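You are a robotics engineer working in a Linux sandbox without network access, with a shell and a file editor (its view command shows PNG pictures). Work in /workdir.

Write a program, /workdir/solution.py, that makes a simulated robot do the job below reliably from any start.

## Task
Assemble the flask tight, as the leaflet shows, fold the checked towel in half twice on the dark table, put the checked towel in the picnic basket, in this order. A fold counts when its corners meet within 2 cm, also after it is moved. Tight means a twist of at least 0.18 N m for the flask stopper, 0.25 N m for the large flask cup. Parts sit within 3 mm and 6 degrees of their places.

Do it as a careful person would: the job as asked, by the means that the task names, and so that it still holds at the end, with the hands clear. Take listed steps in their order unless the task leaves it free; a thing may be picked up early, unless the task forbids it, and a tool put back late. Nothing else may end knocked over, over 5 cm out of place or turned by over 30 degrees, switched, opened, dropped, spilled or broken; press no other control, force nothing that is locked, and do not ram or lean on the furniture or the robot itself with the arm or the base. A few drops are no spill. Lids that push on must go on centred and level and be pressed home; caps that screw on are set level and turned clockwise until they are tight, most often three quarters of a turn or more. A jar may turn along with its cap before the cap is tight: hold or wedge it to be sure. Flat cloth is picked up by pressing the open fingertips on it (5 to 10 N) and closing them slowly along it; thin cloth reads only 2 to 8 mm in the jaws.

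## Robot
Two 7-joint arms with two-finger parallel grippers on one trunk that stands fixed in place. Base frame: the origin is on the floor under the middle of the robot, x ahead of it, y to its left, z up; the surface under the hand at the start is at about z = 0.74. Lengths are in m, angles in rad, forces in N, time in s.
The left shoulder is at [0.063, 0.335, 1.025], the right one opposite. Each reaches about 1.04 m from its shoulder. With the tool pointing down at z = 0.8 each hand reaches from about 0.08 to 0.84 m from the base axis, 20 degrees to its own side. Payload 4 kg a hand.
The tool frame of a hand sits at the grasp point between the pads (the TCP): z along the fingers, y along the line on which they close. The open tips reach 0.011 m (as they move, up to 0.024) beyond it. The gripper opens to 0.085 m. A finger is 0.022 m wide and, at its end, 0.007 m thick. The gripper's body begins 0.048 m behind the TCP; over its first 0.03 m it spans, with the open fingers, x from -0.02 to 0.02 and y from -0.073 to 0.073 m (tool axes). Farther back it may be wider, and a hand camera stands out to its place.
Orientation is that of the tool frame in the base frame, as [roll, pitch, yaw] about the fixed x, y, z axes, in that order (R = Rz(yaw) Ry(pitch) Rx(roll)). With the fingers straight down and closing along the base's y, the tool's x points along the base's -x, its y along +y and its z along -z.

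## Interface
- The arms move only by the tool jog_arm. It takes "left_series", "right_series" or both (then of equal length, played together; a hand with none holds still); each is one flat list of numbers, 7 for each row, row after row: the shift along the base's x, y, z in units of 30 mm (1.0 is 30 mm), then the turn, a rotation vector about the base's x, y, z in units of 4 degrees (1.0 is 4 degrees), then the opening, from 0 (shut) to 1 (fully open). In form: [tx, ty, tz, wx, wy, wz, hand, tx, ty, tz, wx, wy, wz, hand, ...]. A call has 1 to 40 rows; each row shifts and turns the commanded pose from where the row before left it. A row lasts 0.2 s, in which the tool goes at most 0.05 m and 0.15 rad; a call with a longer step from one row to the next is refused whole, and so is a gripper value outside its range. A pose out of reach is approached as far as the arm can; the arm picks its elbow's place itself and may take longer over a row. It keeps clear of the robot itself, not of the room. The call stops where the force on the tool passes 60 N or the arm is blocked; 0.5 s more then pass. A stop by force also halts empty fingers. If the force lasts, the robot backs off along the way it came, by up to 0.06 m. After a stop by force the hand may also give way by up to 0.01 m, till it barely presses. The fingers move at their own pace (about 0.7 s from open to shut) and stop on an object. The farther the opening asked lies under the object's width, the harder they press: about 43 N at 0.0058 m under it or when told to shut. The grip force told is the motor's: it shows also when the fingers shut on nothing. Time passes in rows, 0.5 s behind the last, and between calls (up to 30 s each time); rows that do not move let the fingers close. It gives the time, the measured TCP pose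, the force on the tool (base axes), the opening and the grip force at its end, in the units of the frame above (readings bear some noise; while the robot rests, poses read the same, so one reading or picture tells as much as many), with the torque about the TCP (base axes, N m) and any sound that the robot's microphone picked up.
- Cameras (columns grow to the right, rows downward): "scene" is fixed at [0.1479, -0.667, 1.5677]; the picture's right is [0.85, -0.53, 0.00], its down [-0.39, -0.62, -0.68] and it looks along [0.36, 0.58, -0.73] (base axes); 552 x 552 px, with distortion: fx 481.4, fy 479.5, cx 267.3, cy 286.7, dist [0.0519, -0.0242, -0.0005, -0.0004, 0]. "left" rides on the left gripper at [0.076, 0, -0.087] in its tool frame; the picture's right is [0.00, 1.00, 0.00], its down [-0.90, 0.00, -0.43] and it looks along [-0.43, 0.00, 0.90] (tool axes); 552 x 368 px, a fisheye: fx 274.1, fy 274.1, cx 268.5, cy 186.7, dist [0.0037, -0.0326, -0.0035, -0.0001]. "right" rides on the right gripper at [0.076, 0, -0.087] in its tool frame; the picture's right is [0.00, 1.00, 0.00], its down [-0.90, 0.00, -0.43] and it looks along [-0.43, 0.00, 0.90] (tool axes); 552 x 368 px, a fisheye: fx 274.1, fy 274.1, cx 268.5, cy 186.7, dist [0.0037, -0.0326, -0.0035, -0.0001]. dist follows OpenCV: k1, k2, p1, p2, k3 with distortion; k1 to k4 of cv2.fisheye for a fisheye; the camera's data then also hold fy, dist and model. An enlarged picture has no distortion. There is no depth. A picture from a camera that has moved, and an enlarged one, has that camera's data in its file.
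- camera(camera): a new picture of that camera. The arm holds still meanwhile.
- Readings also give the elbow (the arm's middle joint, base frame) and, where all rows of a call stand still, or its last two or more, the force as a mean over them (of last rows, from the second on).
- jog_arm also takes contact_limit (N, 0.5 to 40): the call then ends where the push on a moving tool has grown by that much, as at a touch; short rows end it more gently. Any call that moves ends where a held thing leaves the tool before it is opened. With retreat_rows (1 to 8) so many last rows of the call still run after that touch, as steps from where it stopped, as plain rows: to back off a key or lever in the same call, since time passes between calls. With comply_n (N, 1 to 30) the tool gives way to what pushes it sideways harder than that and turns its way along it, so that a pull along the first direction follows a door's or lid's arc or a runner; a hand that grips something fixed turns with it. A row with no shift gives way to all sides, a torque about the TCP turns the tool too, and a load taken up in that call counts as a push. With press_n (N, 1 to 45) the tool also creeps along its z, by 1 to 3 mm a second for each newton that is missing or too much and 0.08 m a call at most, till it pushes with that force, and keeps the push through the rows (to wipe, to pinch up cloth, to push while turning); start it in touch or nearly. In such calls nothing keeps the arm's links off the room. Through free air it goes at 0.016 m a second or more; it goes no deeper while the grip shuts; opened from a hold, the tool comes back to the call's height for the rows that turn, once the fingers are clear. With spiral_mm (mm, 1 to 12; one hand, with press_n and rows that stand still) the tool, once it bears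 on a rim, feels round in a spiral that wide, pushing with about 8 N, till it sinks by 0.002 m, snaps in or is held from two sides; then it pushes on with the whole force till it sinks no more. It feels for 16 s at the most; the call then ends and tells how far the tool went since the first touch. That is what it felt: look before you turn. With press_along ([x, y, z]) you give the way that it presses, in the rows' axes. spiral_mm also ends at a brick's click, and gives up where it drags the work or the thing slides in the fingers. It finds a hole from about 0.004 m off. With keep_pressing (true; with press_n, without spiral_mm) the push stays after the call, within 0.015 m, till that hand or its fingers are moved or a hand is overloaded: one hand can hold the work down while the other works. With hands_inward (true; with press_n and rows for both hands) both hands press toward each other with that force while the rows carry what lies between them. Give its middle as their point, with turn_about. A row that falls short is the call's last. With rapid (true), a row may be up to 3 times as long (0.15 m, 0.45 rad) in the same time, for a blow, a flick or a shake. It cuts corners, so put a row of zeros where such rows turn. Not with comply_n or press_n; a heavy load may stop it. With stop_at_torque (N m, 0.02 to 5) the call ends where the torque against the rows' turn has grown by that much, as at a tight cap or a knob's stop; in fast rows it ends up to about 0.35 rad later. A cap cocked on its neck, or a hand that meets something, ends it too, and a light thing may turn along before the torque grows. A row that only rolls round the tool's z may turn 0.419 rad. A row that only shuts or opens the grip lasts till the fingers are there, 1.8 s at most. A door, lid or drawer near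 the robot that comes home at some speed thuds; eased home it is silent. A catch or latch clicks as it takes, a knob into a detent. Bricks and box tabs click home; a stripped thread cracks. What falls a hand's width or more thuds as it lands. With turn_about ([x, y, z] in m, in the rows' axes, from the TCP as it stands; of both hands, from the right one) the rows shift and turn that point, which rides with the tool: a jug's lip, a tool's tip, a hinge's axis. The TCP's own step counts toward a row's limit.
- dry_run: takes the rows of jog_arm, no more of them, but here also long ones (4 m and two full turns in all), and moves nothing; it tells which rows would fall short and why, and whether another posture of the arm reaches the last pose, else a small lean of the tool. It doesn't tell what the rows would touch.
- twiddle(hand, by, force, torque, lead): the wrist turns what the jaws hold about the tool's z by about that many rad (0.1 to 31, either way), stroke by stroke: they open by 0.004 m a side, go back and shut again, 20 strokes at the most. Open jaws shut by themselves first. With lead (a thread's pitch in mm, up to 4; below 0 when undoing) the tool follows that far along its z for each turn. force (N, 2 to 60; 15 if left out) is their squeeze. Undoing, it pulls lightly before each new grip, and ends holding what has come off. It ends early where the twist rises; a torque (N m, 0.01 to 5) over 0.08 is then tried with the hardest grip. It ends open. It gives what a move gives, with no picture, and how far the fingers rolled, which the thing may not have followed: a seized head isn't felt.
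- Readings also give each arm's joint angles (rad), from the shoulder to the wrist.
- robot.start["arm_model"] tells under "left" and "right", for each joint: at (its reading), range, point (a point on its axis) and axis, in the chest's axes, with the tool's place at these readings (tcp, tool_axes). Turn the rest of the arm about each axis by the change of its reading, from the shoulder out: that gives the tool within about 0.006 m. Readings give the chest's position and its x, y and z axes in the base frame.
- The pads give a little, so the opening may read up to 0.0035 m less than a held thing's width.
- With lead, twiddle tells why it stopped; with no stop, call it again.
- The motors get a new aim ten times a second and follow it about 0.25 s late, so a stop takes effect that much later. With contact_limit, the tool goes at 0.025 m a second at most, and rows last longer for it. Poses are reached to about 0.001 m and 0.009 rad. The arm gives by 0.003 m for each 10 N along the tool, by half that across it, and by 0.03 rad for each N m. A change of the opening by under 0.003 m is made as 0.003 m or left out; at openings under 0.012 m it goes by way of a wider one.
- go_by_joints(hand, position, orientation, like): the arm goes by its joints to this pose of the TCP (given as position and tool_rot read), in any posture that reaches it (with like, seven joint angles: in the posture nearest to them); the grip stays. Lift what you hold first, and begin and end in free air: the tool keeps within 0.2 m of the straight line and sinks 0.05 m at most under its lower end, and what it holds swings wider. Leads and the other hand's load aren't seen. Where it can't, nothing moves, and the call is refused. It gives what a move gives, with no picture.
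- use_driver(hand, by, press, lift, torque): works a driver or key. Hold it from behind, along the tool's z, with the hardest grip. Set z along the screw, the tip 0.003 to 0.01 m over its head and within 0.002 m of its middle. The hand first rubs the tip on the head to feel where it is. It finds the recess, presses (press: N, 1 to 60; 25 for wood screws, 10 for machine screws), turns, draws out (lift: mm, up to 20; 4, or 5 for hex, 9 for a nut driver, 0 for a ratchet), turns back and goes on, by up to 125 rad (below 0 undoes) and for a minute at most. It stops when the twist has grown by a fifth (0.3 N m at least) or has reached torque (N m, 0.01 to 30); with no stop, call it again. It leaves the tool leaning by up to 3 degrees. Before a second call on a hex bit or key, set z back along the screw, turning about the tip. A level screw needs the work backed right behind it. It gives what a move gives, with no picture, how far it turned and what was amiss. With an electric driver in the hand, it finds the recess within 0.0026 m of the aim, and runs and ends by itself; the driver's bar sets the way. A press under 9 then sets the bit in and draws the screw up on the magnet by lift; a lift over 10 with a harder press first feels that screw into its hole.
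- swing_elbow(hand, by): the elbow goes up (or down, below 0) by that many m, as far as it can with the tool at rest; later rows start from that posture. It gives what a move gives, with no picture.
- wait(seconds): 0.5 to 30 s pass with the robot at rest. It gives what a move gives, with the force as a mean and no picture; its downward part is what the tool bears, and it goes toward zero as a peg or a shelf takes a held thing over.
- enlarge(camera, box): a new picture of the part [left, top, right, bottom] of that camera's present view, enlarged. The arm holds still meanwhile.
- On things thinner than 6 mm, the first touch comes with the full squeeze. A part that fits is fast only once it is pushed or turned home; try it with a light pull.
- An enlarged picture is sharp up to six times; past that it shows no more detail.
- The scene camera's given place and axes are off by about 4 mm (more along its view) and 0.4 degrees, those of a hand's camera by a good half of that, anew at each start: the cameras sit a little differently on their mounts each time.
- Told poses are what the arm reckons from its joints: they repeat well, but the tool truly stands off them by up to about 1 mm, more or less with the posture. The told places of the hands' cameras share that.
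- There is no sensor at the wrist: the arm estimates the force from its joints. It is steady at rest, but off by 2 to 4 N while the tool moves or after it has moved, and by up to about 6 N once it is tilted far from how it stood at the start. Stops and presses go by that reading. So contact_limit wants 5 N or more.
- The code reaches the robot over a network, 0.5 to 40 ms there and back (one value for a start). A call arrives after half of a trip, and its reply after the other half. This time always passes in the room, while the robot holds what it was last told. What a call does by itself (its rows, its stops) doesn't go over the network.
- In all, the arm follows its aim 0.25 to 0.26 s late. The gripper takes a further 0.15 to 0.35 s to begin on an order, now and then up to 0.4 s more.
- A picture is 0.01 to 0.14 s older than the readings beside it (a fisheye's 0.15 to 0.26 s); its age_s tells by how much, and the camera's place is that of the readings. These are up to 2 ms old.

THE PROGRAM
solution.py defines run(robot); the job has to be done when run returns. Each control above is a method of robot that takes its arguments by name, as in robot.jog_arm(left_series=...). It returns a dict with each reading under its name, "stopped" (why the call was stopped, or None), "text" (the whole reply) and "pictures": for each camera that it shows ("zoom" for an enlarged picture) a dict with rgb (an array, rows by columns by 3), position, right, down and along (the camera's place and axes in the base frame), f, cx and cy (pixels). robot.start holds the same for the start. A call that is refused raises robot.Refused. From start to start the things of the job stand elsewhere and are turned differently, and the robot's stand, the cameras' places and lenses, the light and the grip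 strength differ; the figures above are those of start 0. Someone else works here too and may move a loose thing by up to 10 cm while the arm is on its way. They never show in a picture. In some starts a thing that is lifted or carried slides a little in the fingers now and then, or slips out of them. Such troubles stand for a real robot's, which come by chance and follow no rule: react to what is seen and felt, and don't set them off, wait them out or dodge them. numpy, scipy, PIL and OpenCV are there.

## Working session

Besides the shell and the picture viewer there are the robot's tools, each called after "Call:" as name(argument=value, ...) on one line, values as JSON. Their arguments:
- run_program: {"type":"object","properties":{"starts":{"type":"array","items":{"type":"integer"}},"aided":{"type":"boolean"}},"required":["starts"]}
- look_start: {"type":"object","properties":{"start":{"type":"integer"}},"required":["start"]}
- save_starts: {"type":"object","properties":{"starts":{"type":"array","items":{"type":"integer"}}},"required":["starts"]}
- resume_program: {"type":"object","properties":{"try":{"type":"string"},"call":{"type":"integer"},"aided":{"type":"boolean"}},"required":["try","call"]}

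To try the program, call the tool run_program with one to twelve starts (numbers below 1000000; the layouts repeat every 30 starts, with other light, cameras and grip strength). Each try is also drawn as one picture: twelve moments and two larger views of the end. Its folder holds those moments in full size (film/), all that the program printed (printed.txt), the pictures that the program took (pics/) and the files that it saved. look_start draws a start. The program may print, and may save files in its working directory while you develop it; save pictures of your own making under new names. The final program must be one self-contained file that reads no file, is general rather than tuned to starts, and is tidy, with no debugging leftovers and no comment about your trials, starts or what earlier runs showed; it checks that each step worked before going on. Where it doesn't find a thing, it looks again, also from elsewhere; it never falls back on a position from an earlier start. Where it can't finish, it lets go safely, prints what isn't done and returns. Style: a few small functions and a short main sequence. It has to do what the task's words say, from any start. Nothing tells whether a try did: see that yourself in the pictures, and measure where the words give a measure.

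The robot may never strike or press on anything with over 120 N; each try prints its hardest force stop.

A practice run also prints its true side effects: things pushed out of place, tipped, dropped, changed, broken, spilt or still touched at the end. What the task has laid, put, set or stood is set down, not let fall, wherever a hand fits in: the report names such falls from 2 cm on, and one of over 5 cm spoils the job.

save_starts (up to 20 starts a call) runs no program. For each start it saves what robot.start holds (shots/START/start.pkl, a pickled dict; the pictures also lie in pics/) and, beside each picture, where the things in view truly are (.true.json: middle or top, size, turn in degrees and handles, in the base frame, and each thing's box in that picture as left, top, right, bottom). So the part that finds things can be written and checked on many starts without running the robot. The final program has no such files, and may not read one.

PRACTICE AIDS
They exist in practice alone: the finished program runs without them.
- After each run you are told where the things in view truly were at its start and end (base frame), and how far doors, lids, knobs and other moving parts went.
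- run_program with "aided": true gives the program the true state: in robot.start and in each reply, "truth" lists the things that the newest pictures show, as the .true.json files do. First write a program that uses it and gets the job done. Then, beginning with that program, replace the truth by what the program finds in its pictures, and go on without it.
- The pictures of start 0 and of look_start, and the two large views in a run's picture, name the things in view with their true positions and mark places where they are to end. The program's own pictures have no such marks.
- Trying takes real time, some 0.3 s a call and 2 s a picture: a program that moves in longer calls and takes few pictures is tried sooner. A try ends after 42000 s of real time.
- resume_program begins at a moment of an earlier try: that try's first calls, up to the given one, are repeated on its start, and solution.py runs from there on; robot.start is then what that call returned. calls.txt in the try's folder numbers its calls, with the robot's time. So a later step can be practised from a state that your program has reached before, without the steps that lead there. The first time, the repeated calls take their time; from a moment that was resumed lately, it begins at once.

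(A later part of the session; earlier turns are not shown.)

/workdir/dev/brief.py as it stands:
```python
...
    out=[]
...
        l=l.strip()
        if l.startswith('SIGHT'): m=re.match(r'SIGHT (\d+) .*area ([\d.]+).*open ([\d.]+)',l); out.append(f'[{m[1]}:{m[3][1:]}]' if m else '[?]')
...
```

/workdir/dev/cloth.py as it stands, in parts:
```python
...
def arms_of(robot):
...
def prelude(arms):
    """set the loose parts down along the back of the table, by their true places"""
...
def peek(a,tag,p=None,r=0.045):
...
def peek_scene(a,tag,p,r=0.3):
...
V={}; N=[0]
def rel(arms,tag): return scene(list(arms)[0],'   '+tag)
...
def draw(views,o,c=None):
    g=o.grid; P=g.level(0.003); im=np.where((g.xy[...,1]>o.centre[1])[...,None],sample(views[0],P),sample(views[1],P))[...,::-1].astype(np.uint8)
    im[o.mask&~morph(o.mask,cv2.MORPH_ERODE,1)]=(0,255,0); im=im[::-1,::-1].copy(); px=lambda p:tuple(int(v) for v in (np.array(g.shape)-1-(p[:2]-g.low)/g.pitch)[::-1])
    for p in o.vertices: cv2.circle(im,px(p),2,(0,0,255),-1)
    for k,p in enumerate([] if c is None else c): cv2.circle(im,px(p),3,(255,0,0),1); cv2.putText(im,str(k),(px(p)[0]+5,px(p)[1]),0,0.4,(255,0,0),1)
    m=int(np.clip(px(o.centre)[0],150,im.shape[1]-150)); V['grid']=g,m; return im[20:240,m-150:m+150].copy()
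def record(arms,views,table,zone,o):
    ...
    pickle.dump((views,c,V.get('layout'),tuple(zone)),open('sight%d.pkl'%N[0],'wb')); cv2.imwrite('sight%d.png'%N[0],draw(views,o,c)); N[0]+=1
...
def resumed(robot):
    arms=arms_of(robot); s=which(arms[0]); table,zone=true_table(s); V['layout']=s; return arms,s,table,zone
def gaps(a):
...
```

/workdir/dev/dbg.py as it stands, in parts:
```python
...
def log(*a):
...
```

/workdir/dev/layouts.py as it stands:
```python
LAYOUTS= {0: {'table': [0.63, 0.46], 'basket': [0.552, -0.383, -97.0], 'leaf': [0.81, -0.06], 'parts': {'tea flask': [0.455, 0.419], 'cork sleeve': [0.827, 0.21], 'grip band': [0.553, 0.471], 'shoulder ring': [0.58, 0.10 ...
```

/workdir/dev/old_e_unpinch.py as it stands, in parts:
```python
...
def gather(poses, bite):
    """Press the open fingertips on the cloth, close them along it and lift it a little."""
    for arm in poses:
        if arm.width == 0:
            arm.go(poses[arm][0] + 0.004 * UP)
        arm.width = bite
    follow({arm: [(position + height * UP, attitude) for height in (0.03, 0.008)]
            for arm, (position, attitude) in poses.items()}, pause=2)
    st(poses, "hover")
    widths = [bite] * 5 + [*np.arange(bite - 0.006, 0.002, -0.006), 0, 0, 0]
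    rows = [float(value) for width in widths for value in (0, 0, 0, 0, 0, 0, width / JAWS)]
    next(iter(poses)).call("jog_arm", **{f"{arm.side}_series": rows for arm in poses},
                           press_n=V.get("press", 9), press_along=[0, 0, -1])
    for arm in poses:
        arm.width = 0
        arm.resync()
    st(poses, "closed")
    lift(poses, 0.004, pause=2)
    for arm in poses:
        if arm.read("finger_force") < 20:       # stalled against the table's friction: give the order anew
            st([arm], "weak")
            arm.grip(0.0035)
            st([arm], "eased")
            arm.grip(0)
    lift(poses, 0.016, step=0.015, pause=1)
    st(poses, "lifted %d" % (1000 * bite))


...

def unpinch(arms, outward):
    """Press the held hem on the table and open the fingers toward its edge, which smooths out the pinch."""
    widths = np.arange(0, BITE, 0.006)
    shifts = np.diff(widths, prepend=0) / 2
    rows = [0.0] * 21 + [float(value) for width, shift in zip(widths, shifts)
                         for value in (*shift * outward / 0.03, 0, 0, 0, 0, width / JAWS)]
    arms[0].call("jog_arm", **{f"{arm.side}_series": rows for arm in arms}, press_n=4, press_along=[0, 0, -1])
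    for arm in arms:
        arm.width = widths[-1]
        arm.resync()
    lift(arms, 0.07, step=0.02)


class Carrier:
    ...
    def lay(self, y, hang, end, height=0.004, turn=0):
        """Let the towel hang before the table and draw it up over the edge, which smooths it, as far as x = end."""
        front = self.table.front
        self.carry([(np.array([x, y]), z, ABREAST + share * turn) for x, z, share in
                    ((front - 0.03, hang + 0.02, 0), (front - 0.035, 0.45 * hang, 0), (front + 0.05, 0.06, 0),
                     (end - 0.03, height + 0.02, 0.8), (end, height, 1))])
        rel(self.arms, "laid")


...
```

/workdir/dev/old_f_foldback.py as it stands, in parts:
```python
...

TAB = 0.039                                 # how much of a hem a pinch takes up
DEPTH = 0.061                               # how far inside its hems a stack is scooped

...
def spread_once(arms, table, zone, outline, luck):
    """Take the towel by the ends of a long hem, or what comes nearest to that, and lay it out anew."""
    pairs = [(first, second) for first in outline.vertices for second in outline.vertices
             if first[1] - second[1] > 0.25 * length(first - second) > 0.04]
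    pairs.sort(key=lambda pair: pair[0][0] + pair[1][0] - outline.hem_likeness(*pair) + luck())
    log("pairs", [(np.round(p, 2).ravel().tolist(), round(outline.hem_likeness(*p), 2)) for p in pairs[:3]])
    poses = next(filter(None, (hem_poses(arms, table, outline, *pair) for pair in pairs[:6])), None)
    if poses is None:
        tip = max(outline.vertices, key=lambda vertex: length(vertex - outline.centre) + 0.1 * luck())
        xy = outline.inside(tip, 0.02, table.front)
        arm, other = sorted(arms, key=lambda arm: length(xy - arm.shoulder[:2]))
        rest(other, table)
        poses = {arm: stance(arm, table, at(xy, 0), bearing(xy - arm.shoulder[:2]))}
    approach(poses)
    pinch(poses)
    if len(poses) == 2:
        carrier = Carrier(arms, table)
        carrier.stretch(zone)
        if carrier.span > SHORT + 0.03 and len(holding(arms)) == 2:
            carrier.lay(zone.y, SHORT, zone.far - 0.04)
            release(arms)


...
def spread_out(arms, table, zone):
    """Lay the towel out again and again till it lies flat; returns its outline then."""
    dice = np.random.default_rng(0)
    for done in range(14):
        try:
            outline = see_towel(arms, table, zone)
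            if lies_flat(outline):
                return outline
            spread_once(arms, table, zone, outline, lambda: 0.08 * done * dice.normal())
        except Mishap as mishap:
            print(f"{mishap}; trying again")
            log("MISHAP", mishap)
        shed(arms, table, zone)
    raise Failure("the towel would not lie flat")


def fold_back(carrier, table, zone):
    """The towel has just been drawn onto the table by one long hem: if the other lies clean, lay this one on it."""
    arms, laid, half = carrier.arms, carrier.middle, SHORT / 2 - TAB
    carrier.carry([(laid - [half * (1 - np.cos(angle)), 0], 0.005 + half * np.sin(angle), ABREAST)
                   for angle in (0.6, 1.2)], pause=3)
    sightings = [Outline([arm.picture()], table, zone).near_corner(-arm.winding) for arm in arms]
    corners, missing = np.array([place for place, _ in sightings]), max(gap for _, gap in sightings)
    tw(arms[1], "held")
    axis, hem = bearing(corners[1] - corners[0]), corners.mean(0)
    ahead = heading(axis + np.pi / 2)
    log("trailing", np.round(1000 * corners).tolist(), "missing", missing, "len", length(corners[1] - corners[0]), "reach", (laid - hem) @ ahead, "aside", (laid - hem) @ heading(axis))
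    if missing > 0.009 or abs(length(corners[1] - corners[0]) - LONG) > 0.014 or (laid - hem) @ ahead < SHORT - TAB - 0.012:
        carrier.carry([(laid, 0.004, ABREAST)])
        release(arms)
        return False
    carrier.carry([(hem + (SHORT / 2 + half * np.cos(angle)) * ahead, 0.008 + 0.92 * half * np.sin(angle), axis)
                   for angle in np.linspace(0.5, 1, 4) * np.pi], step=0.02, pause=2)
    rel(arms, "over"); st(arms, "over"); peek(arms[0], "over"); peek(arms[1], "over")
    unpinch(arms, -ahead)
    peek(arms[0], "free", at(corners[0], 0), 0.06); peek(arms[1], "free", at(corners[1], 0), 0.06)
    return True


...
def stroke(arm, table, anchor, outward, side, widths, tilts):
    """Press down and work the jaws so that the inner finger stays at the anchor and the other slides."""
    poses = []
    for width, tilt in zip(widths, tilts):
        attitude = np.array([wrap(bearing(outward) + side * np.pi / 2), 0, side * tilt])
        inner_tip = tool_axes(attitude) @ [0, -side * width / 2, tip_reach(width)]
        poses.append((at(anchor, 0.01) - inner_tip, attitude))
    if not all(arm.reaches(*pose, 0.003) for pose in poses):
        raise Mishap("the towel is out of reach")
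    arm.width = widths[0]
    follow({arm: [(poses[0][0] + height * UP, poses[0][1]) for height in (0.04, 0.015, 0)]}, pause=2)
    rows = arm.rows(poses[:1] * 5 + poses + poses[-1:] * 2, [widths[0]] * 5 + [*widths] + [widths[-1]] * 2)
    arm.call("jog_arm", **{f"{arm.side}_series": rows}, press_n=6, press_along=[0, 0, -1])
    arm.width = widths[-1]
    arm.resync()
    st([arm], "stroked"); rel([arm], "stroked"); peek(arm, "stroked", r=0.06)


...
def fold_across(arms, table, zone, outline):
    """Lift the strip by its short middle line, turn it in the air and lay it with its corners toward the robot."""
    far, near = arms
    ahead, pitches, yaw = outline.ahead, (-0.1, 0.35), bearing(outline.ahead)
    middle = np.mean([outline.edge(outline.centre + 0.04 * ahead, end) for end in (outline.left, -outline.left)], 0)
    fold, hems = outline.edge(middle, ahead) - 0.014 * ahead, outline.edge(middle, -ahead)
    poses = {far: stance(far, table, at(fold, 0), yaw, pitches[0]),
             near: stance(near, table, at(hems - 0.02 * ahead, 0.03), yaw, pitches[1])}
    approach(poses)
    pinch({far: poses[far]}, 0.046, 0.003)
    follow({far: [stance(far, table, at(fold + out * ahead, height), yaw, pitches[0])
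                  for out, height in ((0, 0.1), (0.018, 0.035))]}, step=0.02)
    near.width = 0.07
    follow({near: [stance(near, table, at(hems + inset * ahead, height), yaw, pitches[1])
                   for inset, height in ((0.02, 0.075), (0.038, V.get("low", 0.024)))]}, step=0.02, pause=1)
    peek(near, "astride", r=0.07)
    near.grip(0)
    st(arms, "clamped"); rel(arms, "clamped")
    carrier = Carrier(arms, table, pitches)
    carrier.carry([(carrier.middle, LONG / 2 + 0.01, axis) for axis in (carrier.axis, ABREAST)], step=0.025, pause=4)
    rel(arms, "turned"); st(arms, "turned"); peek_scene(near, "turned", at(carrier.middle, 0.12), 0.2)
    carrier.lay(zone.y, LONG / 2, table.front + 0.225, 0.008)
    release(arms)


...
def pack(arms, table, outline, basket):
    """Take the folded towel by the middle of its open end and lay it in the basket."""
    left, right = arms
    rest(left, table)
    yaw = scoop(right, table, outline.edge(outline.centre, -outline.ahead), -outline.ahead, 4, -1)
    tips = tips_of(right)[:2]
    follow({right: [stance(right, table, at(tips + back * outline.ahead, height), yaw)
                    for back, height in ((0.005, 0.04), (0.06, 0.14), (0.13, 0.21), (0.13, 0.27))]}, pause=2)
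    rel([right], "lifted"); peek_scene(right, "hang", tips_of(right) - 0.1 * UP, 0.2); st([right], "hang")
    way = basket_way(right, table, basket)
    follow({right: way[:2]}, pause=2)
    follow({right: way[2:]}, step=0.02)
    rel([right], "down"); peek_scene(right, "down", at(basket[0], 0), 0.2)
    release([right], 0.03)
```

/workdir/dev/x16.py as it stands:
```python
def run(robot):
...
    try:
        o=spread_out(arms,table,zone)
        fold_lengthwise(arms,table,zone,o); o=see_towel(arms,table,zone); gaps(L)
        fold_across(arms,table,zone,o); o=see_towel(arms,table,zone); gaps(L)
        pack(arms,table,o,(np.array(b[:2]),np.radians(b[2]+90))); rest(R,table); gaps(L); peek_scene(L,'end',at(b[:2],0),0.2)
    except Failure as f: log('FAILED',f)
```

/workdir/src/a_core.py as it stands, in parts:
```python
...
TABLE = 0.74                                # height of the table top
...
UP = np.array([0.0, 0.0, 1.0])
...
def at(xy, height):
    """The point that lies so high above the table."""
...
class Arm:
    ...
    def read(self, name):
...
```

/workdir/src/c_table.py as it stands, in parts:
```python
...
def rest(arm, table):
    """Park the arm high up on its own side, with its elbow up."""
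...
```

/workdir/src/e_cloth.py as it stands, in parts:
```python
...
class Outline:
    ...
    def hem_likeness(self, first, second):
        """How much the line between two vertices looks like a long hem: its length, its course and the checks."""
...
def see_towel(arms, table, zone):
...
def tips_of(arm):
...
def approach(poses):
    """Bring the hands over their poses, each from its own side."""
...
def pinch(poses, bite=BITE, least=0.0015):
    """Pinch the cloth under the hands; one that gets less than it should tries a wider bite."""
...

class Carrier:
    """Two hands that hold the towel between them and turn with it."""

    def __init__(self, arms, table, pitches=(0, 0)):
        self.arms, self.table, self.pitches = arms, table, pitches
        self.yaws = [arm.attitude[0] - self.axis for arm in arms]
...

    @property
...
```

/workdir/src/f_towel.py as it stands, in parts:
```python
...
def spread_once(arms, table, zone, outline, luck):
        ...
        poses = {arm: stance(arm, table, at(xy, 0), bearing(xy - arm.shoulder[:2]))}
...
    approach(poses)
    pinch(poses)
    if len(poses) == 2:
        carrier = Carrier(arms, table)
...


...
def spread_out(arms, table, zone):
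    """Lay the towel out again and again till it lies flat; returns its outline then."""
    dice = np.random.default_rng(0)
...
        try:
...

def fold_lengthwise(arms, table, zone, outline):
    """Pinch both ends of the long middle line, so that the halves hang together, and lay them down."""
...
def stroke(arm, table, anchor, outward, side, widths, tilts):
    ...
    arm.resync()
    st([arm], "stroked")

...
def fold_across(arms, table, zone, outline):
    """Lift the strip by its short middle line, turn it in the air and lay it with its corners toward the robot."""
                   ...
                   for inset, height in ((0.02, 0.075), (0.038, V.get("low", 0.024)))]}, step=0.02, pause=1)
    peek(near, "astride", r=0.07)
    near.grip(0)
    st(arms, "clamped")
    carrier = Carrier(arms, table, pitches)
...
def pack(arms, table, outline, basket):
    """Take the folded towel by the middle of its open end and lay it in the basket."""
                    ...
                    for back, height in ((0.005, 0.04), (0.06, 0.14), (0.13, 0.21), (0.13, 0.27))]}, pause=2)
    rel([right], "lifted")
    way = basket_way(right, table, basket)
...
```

```bash
cd /workdir && W=150 dev/last.sh | grep -v "hover\|closed\|eased\|weak"
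```

```text
== runs/053_start2
SIGHT 0 size [314. 432.] area 0.981 miss [20, 11, 18, 6] t 279.0 real 9 [[347,215,1],[344,-207,14],[658,-203,12],[634,219,4]] open 0.97 
near [[342.0, 216.0], [348.0, -208.0]] (0.014466250581627387, 0.007228673149705251)
    lifted 50 299.6 | l [362 202  18] att [-1.6 -0.   0. ] op 2.4 F 27 Fz -0.1 | r [ 367 -194   19] att [ 1.6 -0.  -0. ] op 11.7 F 23 Fz -0.4
    taut 0.407 303.8 | l [449 207 377] att [-1.6  0.   0. ] op 2.4 F 28 Fz -0.5 | r [ 447 -207  377] att [1.6 0.  0. ] op 11.7 F 24 Fz -0.1
   laid t 310.6 real 131 [[650,216,4],[647,-215,11],[382,-230,1],[371,202,9]] open 0.9 
held t 313.5 real 147 [[577,217,114],[573,-215,117],[384,-228,1],[376,201,10]] open 0.68 
trailing [[377.0, 205.0], [383.0, -227.0]] missing 0.0057 len 0.432 reach 0.2715 aside -0.0076
   over t 317.7 real 164 [[417,206,8],[418,-226,11],[378,-230,1],[387,199,10]] open 0.51 
    over 317.7 | l [418 194   8] att [-1.6 -0.  -0. ] op 2.4 F 28 Fz 0.3 | r [ 422 -214    8] att [ 1.6 -0.  -0. ] op 11.1 F 23 Fz -0.2
SIGHT 1 size [159. 446.] area 0.499 miss [14, 9, 11, 4] t 329.8 real 193 [[409,206,1],[393,-225,3],[375,-231,1],[384,199,10]] open 0.51 
RESULT t 329.8 real 194 [[409,206,1],[393,-225,3],[375,-231,1],[384,199,10]] open 0.51 
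   max gap xy 438 xyz 438 pairs [27, 19, 431, 430]
    lifted 46 341.9 | l [523 -10  16] att [-0.  -0.1 -0. ] op 3.6 F 28 Fz -1.9
    clamped 350.1 | l [539  -9  30] att [-0.  -0.1 -0. ] op 3.6 F 28 Fz -0.3 | r [421  -8  29] att [-0.   0.3 -0. ] op 0.0 F 23 Fz -0.5
   clamped t 350.1 real 272 [[443,169,1],[432,-177,4],[415,-184,1],[417,165,9]] open 0.4 
FAILED the towel did not follow both hands
```

View /tmp/m.png

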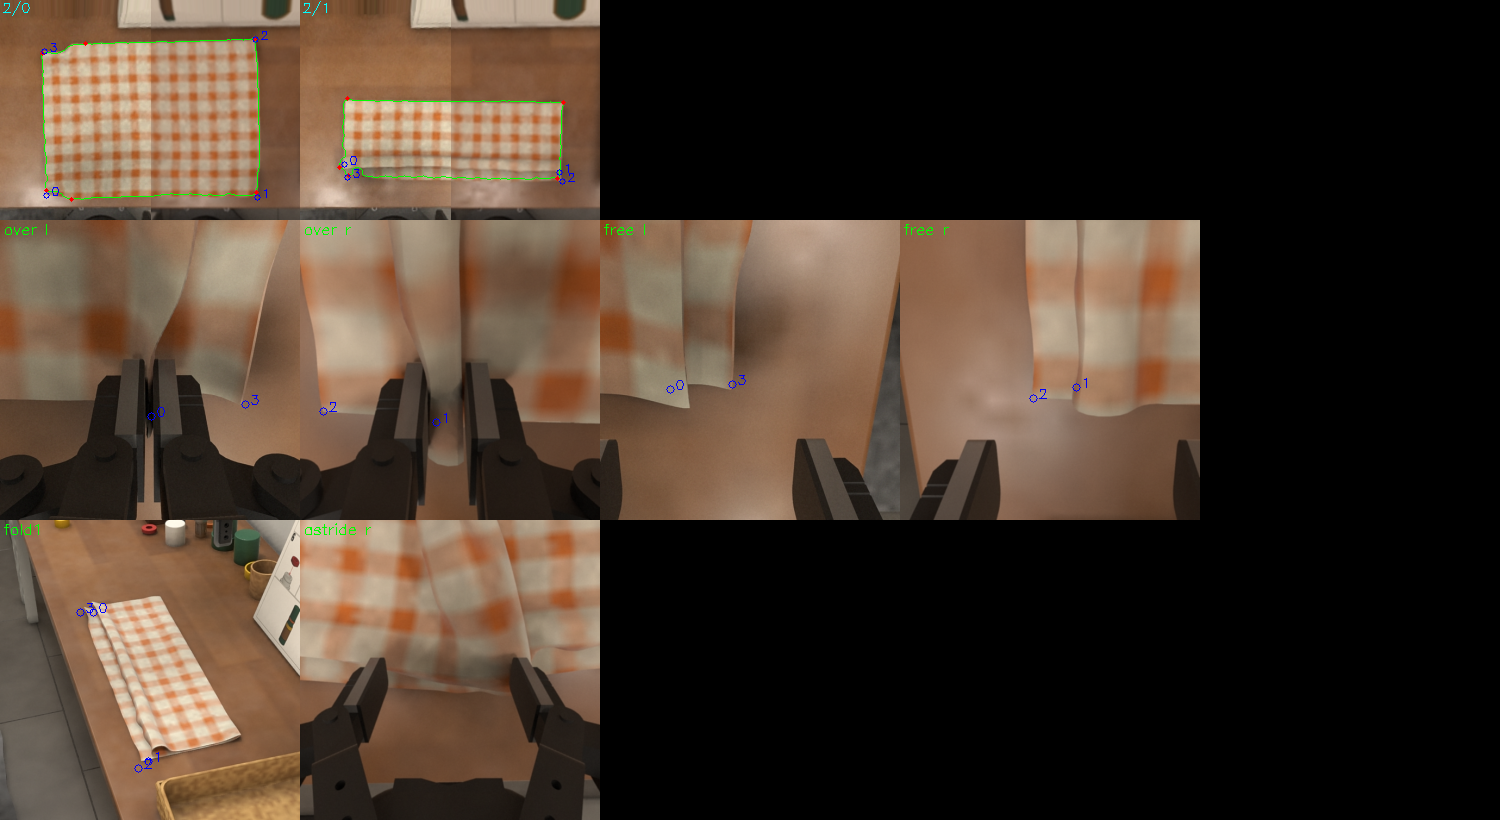

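```bash
cd /workdir && cp src/f_towel.py dev/old_f_foldback.py && cp src/e_cloth.py dev/old_e_unpinch.py && python3 - <<'PY'
s=open('src/f_towel.py').read()
a=s.index("def fold_back("); b=s.index("def fold_lengthwise(")
s=s[:a]+s[b:]
s=s.replace("TAB = 0.039                                 # how much of a hem a pinch takes up\n","")
s=s.replace("for done in range(14):","for done in range(10):")
s=s.replace('''    log("pairs", [(np.round(p, 2).ravel().tolist(), round(outline.hem_likeness(*p), 2)) for p in pairs[:3]])\n''','')
s=s.replace('''    approach(poses)
    pinch(poses)
    if len(poses) == 2:''','''    mark([pose[0] for pose in poses.values() if pose])
    approach(poses)
    pinch(poses)
    if len(poses) == 2:''')
s=s.replace('''    peek(near, "astride", r=0.07)\n''','''    peek(near, "astride", r=0.07)\n''')
s=s.replace('''st([arm], "stroked"); rel([arm], "stroked"); peek(arm, "stroked", r=0.06)''','''st([arm], "stroked")''')
s=s.replace('''rel([right], "down"); peek_scene(right, "down", at(basket[0], 0), 0.2)\n    ''','')
s=s.replace('''rel([right], "lifted"); peek_scene(right, "hang", tips_of(right) - 0.1 * UP, 0.2); st([right], "hang")''','''rel([right], "lifted")''')
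s=s.replace('''st(arms, "clamped"); rel(arms, "clamped")''','''st(arms, "clamped")''').replace('''st(arms, "turned"); ''','')
open('src/f_towel.py','w').write(s)
s=open('src/e_cloth.py').read()
a=s.index("def unpinch("); b=s.index("class Carrier:")
s=s[:a]+s[b:]
for l in ('    st(poses, "hover")\n','    st(poses, "closed")\n','            st([arm], "weak")\n','            st([arm], "eased")\n','        rel(self.arms, "laid")\n'): s=s.replace(l,'')
open('src/e_cloth.py','w').write(s)
s=open('dev/cloth.py').read()
s=s.replace('''def resumed(robot):''','''def mark(points):
    f='sight%d.png'%(N[0]-1); im=cv2.imread(f); g,m=V['grid']
    for p in points:
        q=(np.array(g.shape)-1-(p[:2]-g.low)/g.pitch)[::-1]-[m-150,20]; cv2.drawMarker(im,(int(q[0]),int(q[1])),(255,0,255),cv2.MARKER_TILTED_CROSS,8,2)
    cv2.imwrite(f,im)
def resumed(robot):''')
s=s.replace("im.shape[1]-150)); return","im.shape[1]-150)); V['grid']=g,m; return")
s=s.replace('''def st(arms,tag): arms=list(arms); log('   ',tag,arms[0].readings['clock'],*[f"| {a.side[0]} {np.round(1000*(tips_of(a)-[0,0,TABLE])).astype(int)} att {np.round(a.attitude,1)} op {1000*a.opening:.1f} F {float(a.read('finger_force')):.0f} Fz {a.read('ft_force')[2]:.1f}" for a in arms])''',
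'''def st(arms,tag): log('   ',tag,*[f"{a.side[0]} {1000*a.opening:.1f}/{float(a.read('finger_force')):.0f}" for a in arms])''')
open('dev/cloth.py','w').write(s)
open('dev/x16.py','w').write('''def run(robot):
    arms=L,R=arms_of(robot); s,table,zone=prelude(arms); V['layout']=s; b=LAYOUTS[s]['basket']
    try:
        o=spread_out(arms,table,zone)
        fold_lengthwise(arms,table,zone,o); o=see_towel(arms,table,zone); gaps(L)
        fold_across(arms,table,zone,o); o=see_towel(arms,table,zone); gaps(L)
        pack(arms,table,o,(np.array(b[:2]),np.radians(b[2]+90))); rest(R,table); gaps(L); peek_scene(L,'end',at(b[:2],0),0.2)
    except Failure as f: log('FAILED',f)
''')
open('dev/brief.py','w').write('''import glob,sys,re
n=sys.argv[1]
for d in sorted(glob.glob(f'/workdir/runs/{n}_start*'),key=lambda d:int(d.split('start')[1])):
    out=[]
    for l in open(d+'/log.txt'):
        l=l.strip()
        if l.startswith('SIGHT'): m=re.match(r'SIGHT (\\d+) .*area ([\\d.]+).*open ([\\d.]+)',l); out.append(f'[{m[1]}:{m[3][1:]}]' if m else '[?]')
        elif l.startswith('taut'): out.append('T'+l.split()[1][2:])
        elif l.startswith('lifted') and 't ' not in l[6:10]: out.append(','.join(x.split('/')[0] for x in l.split()[3::2]))
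        elif l.startswith(('clamped','stroked')): out.append(l[0].upper()+l.split()[-1])
        elif l.startswith('max gap'): out.append('GAP '+l.split('xyz ')[1].replace(' pairs ','').replace(' ',''))
        elif l.startswith(('MISHAP','FAILED','!!')): out.append('<'+l[:70]+'>')
    print(d.split('start')[1]+':',' '.join(out))
''')
PY
./mk.sh dev/layouts.py dev/cloth.py dev/x16.py; python3 -c "import solution"
```

```text
(no output)
```

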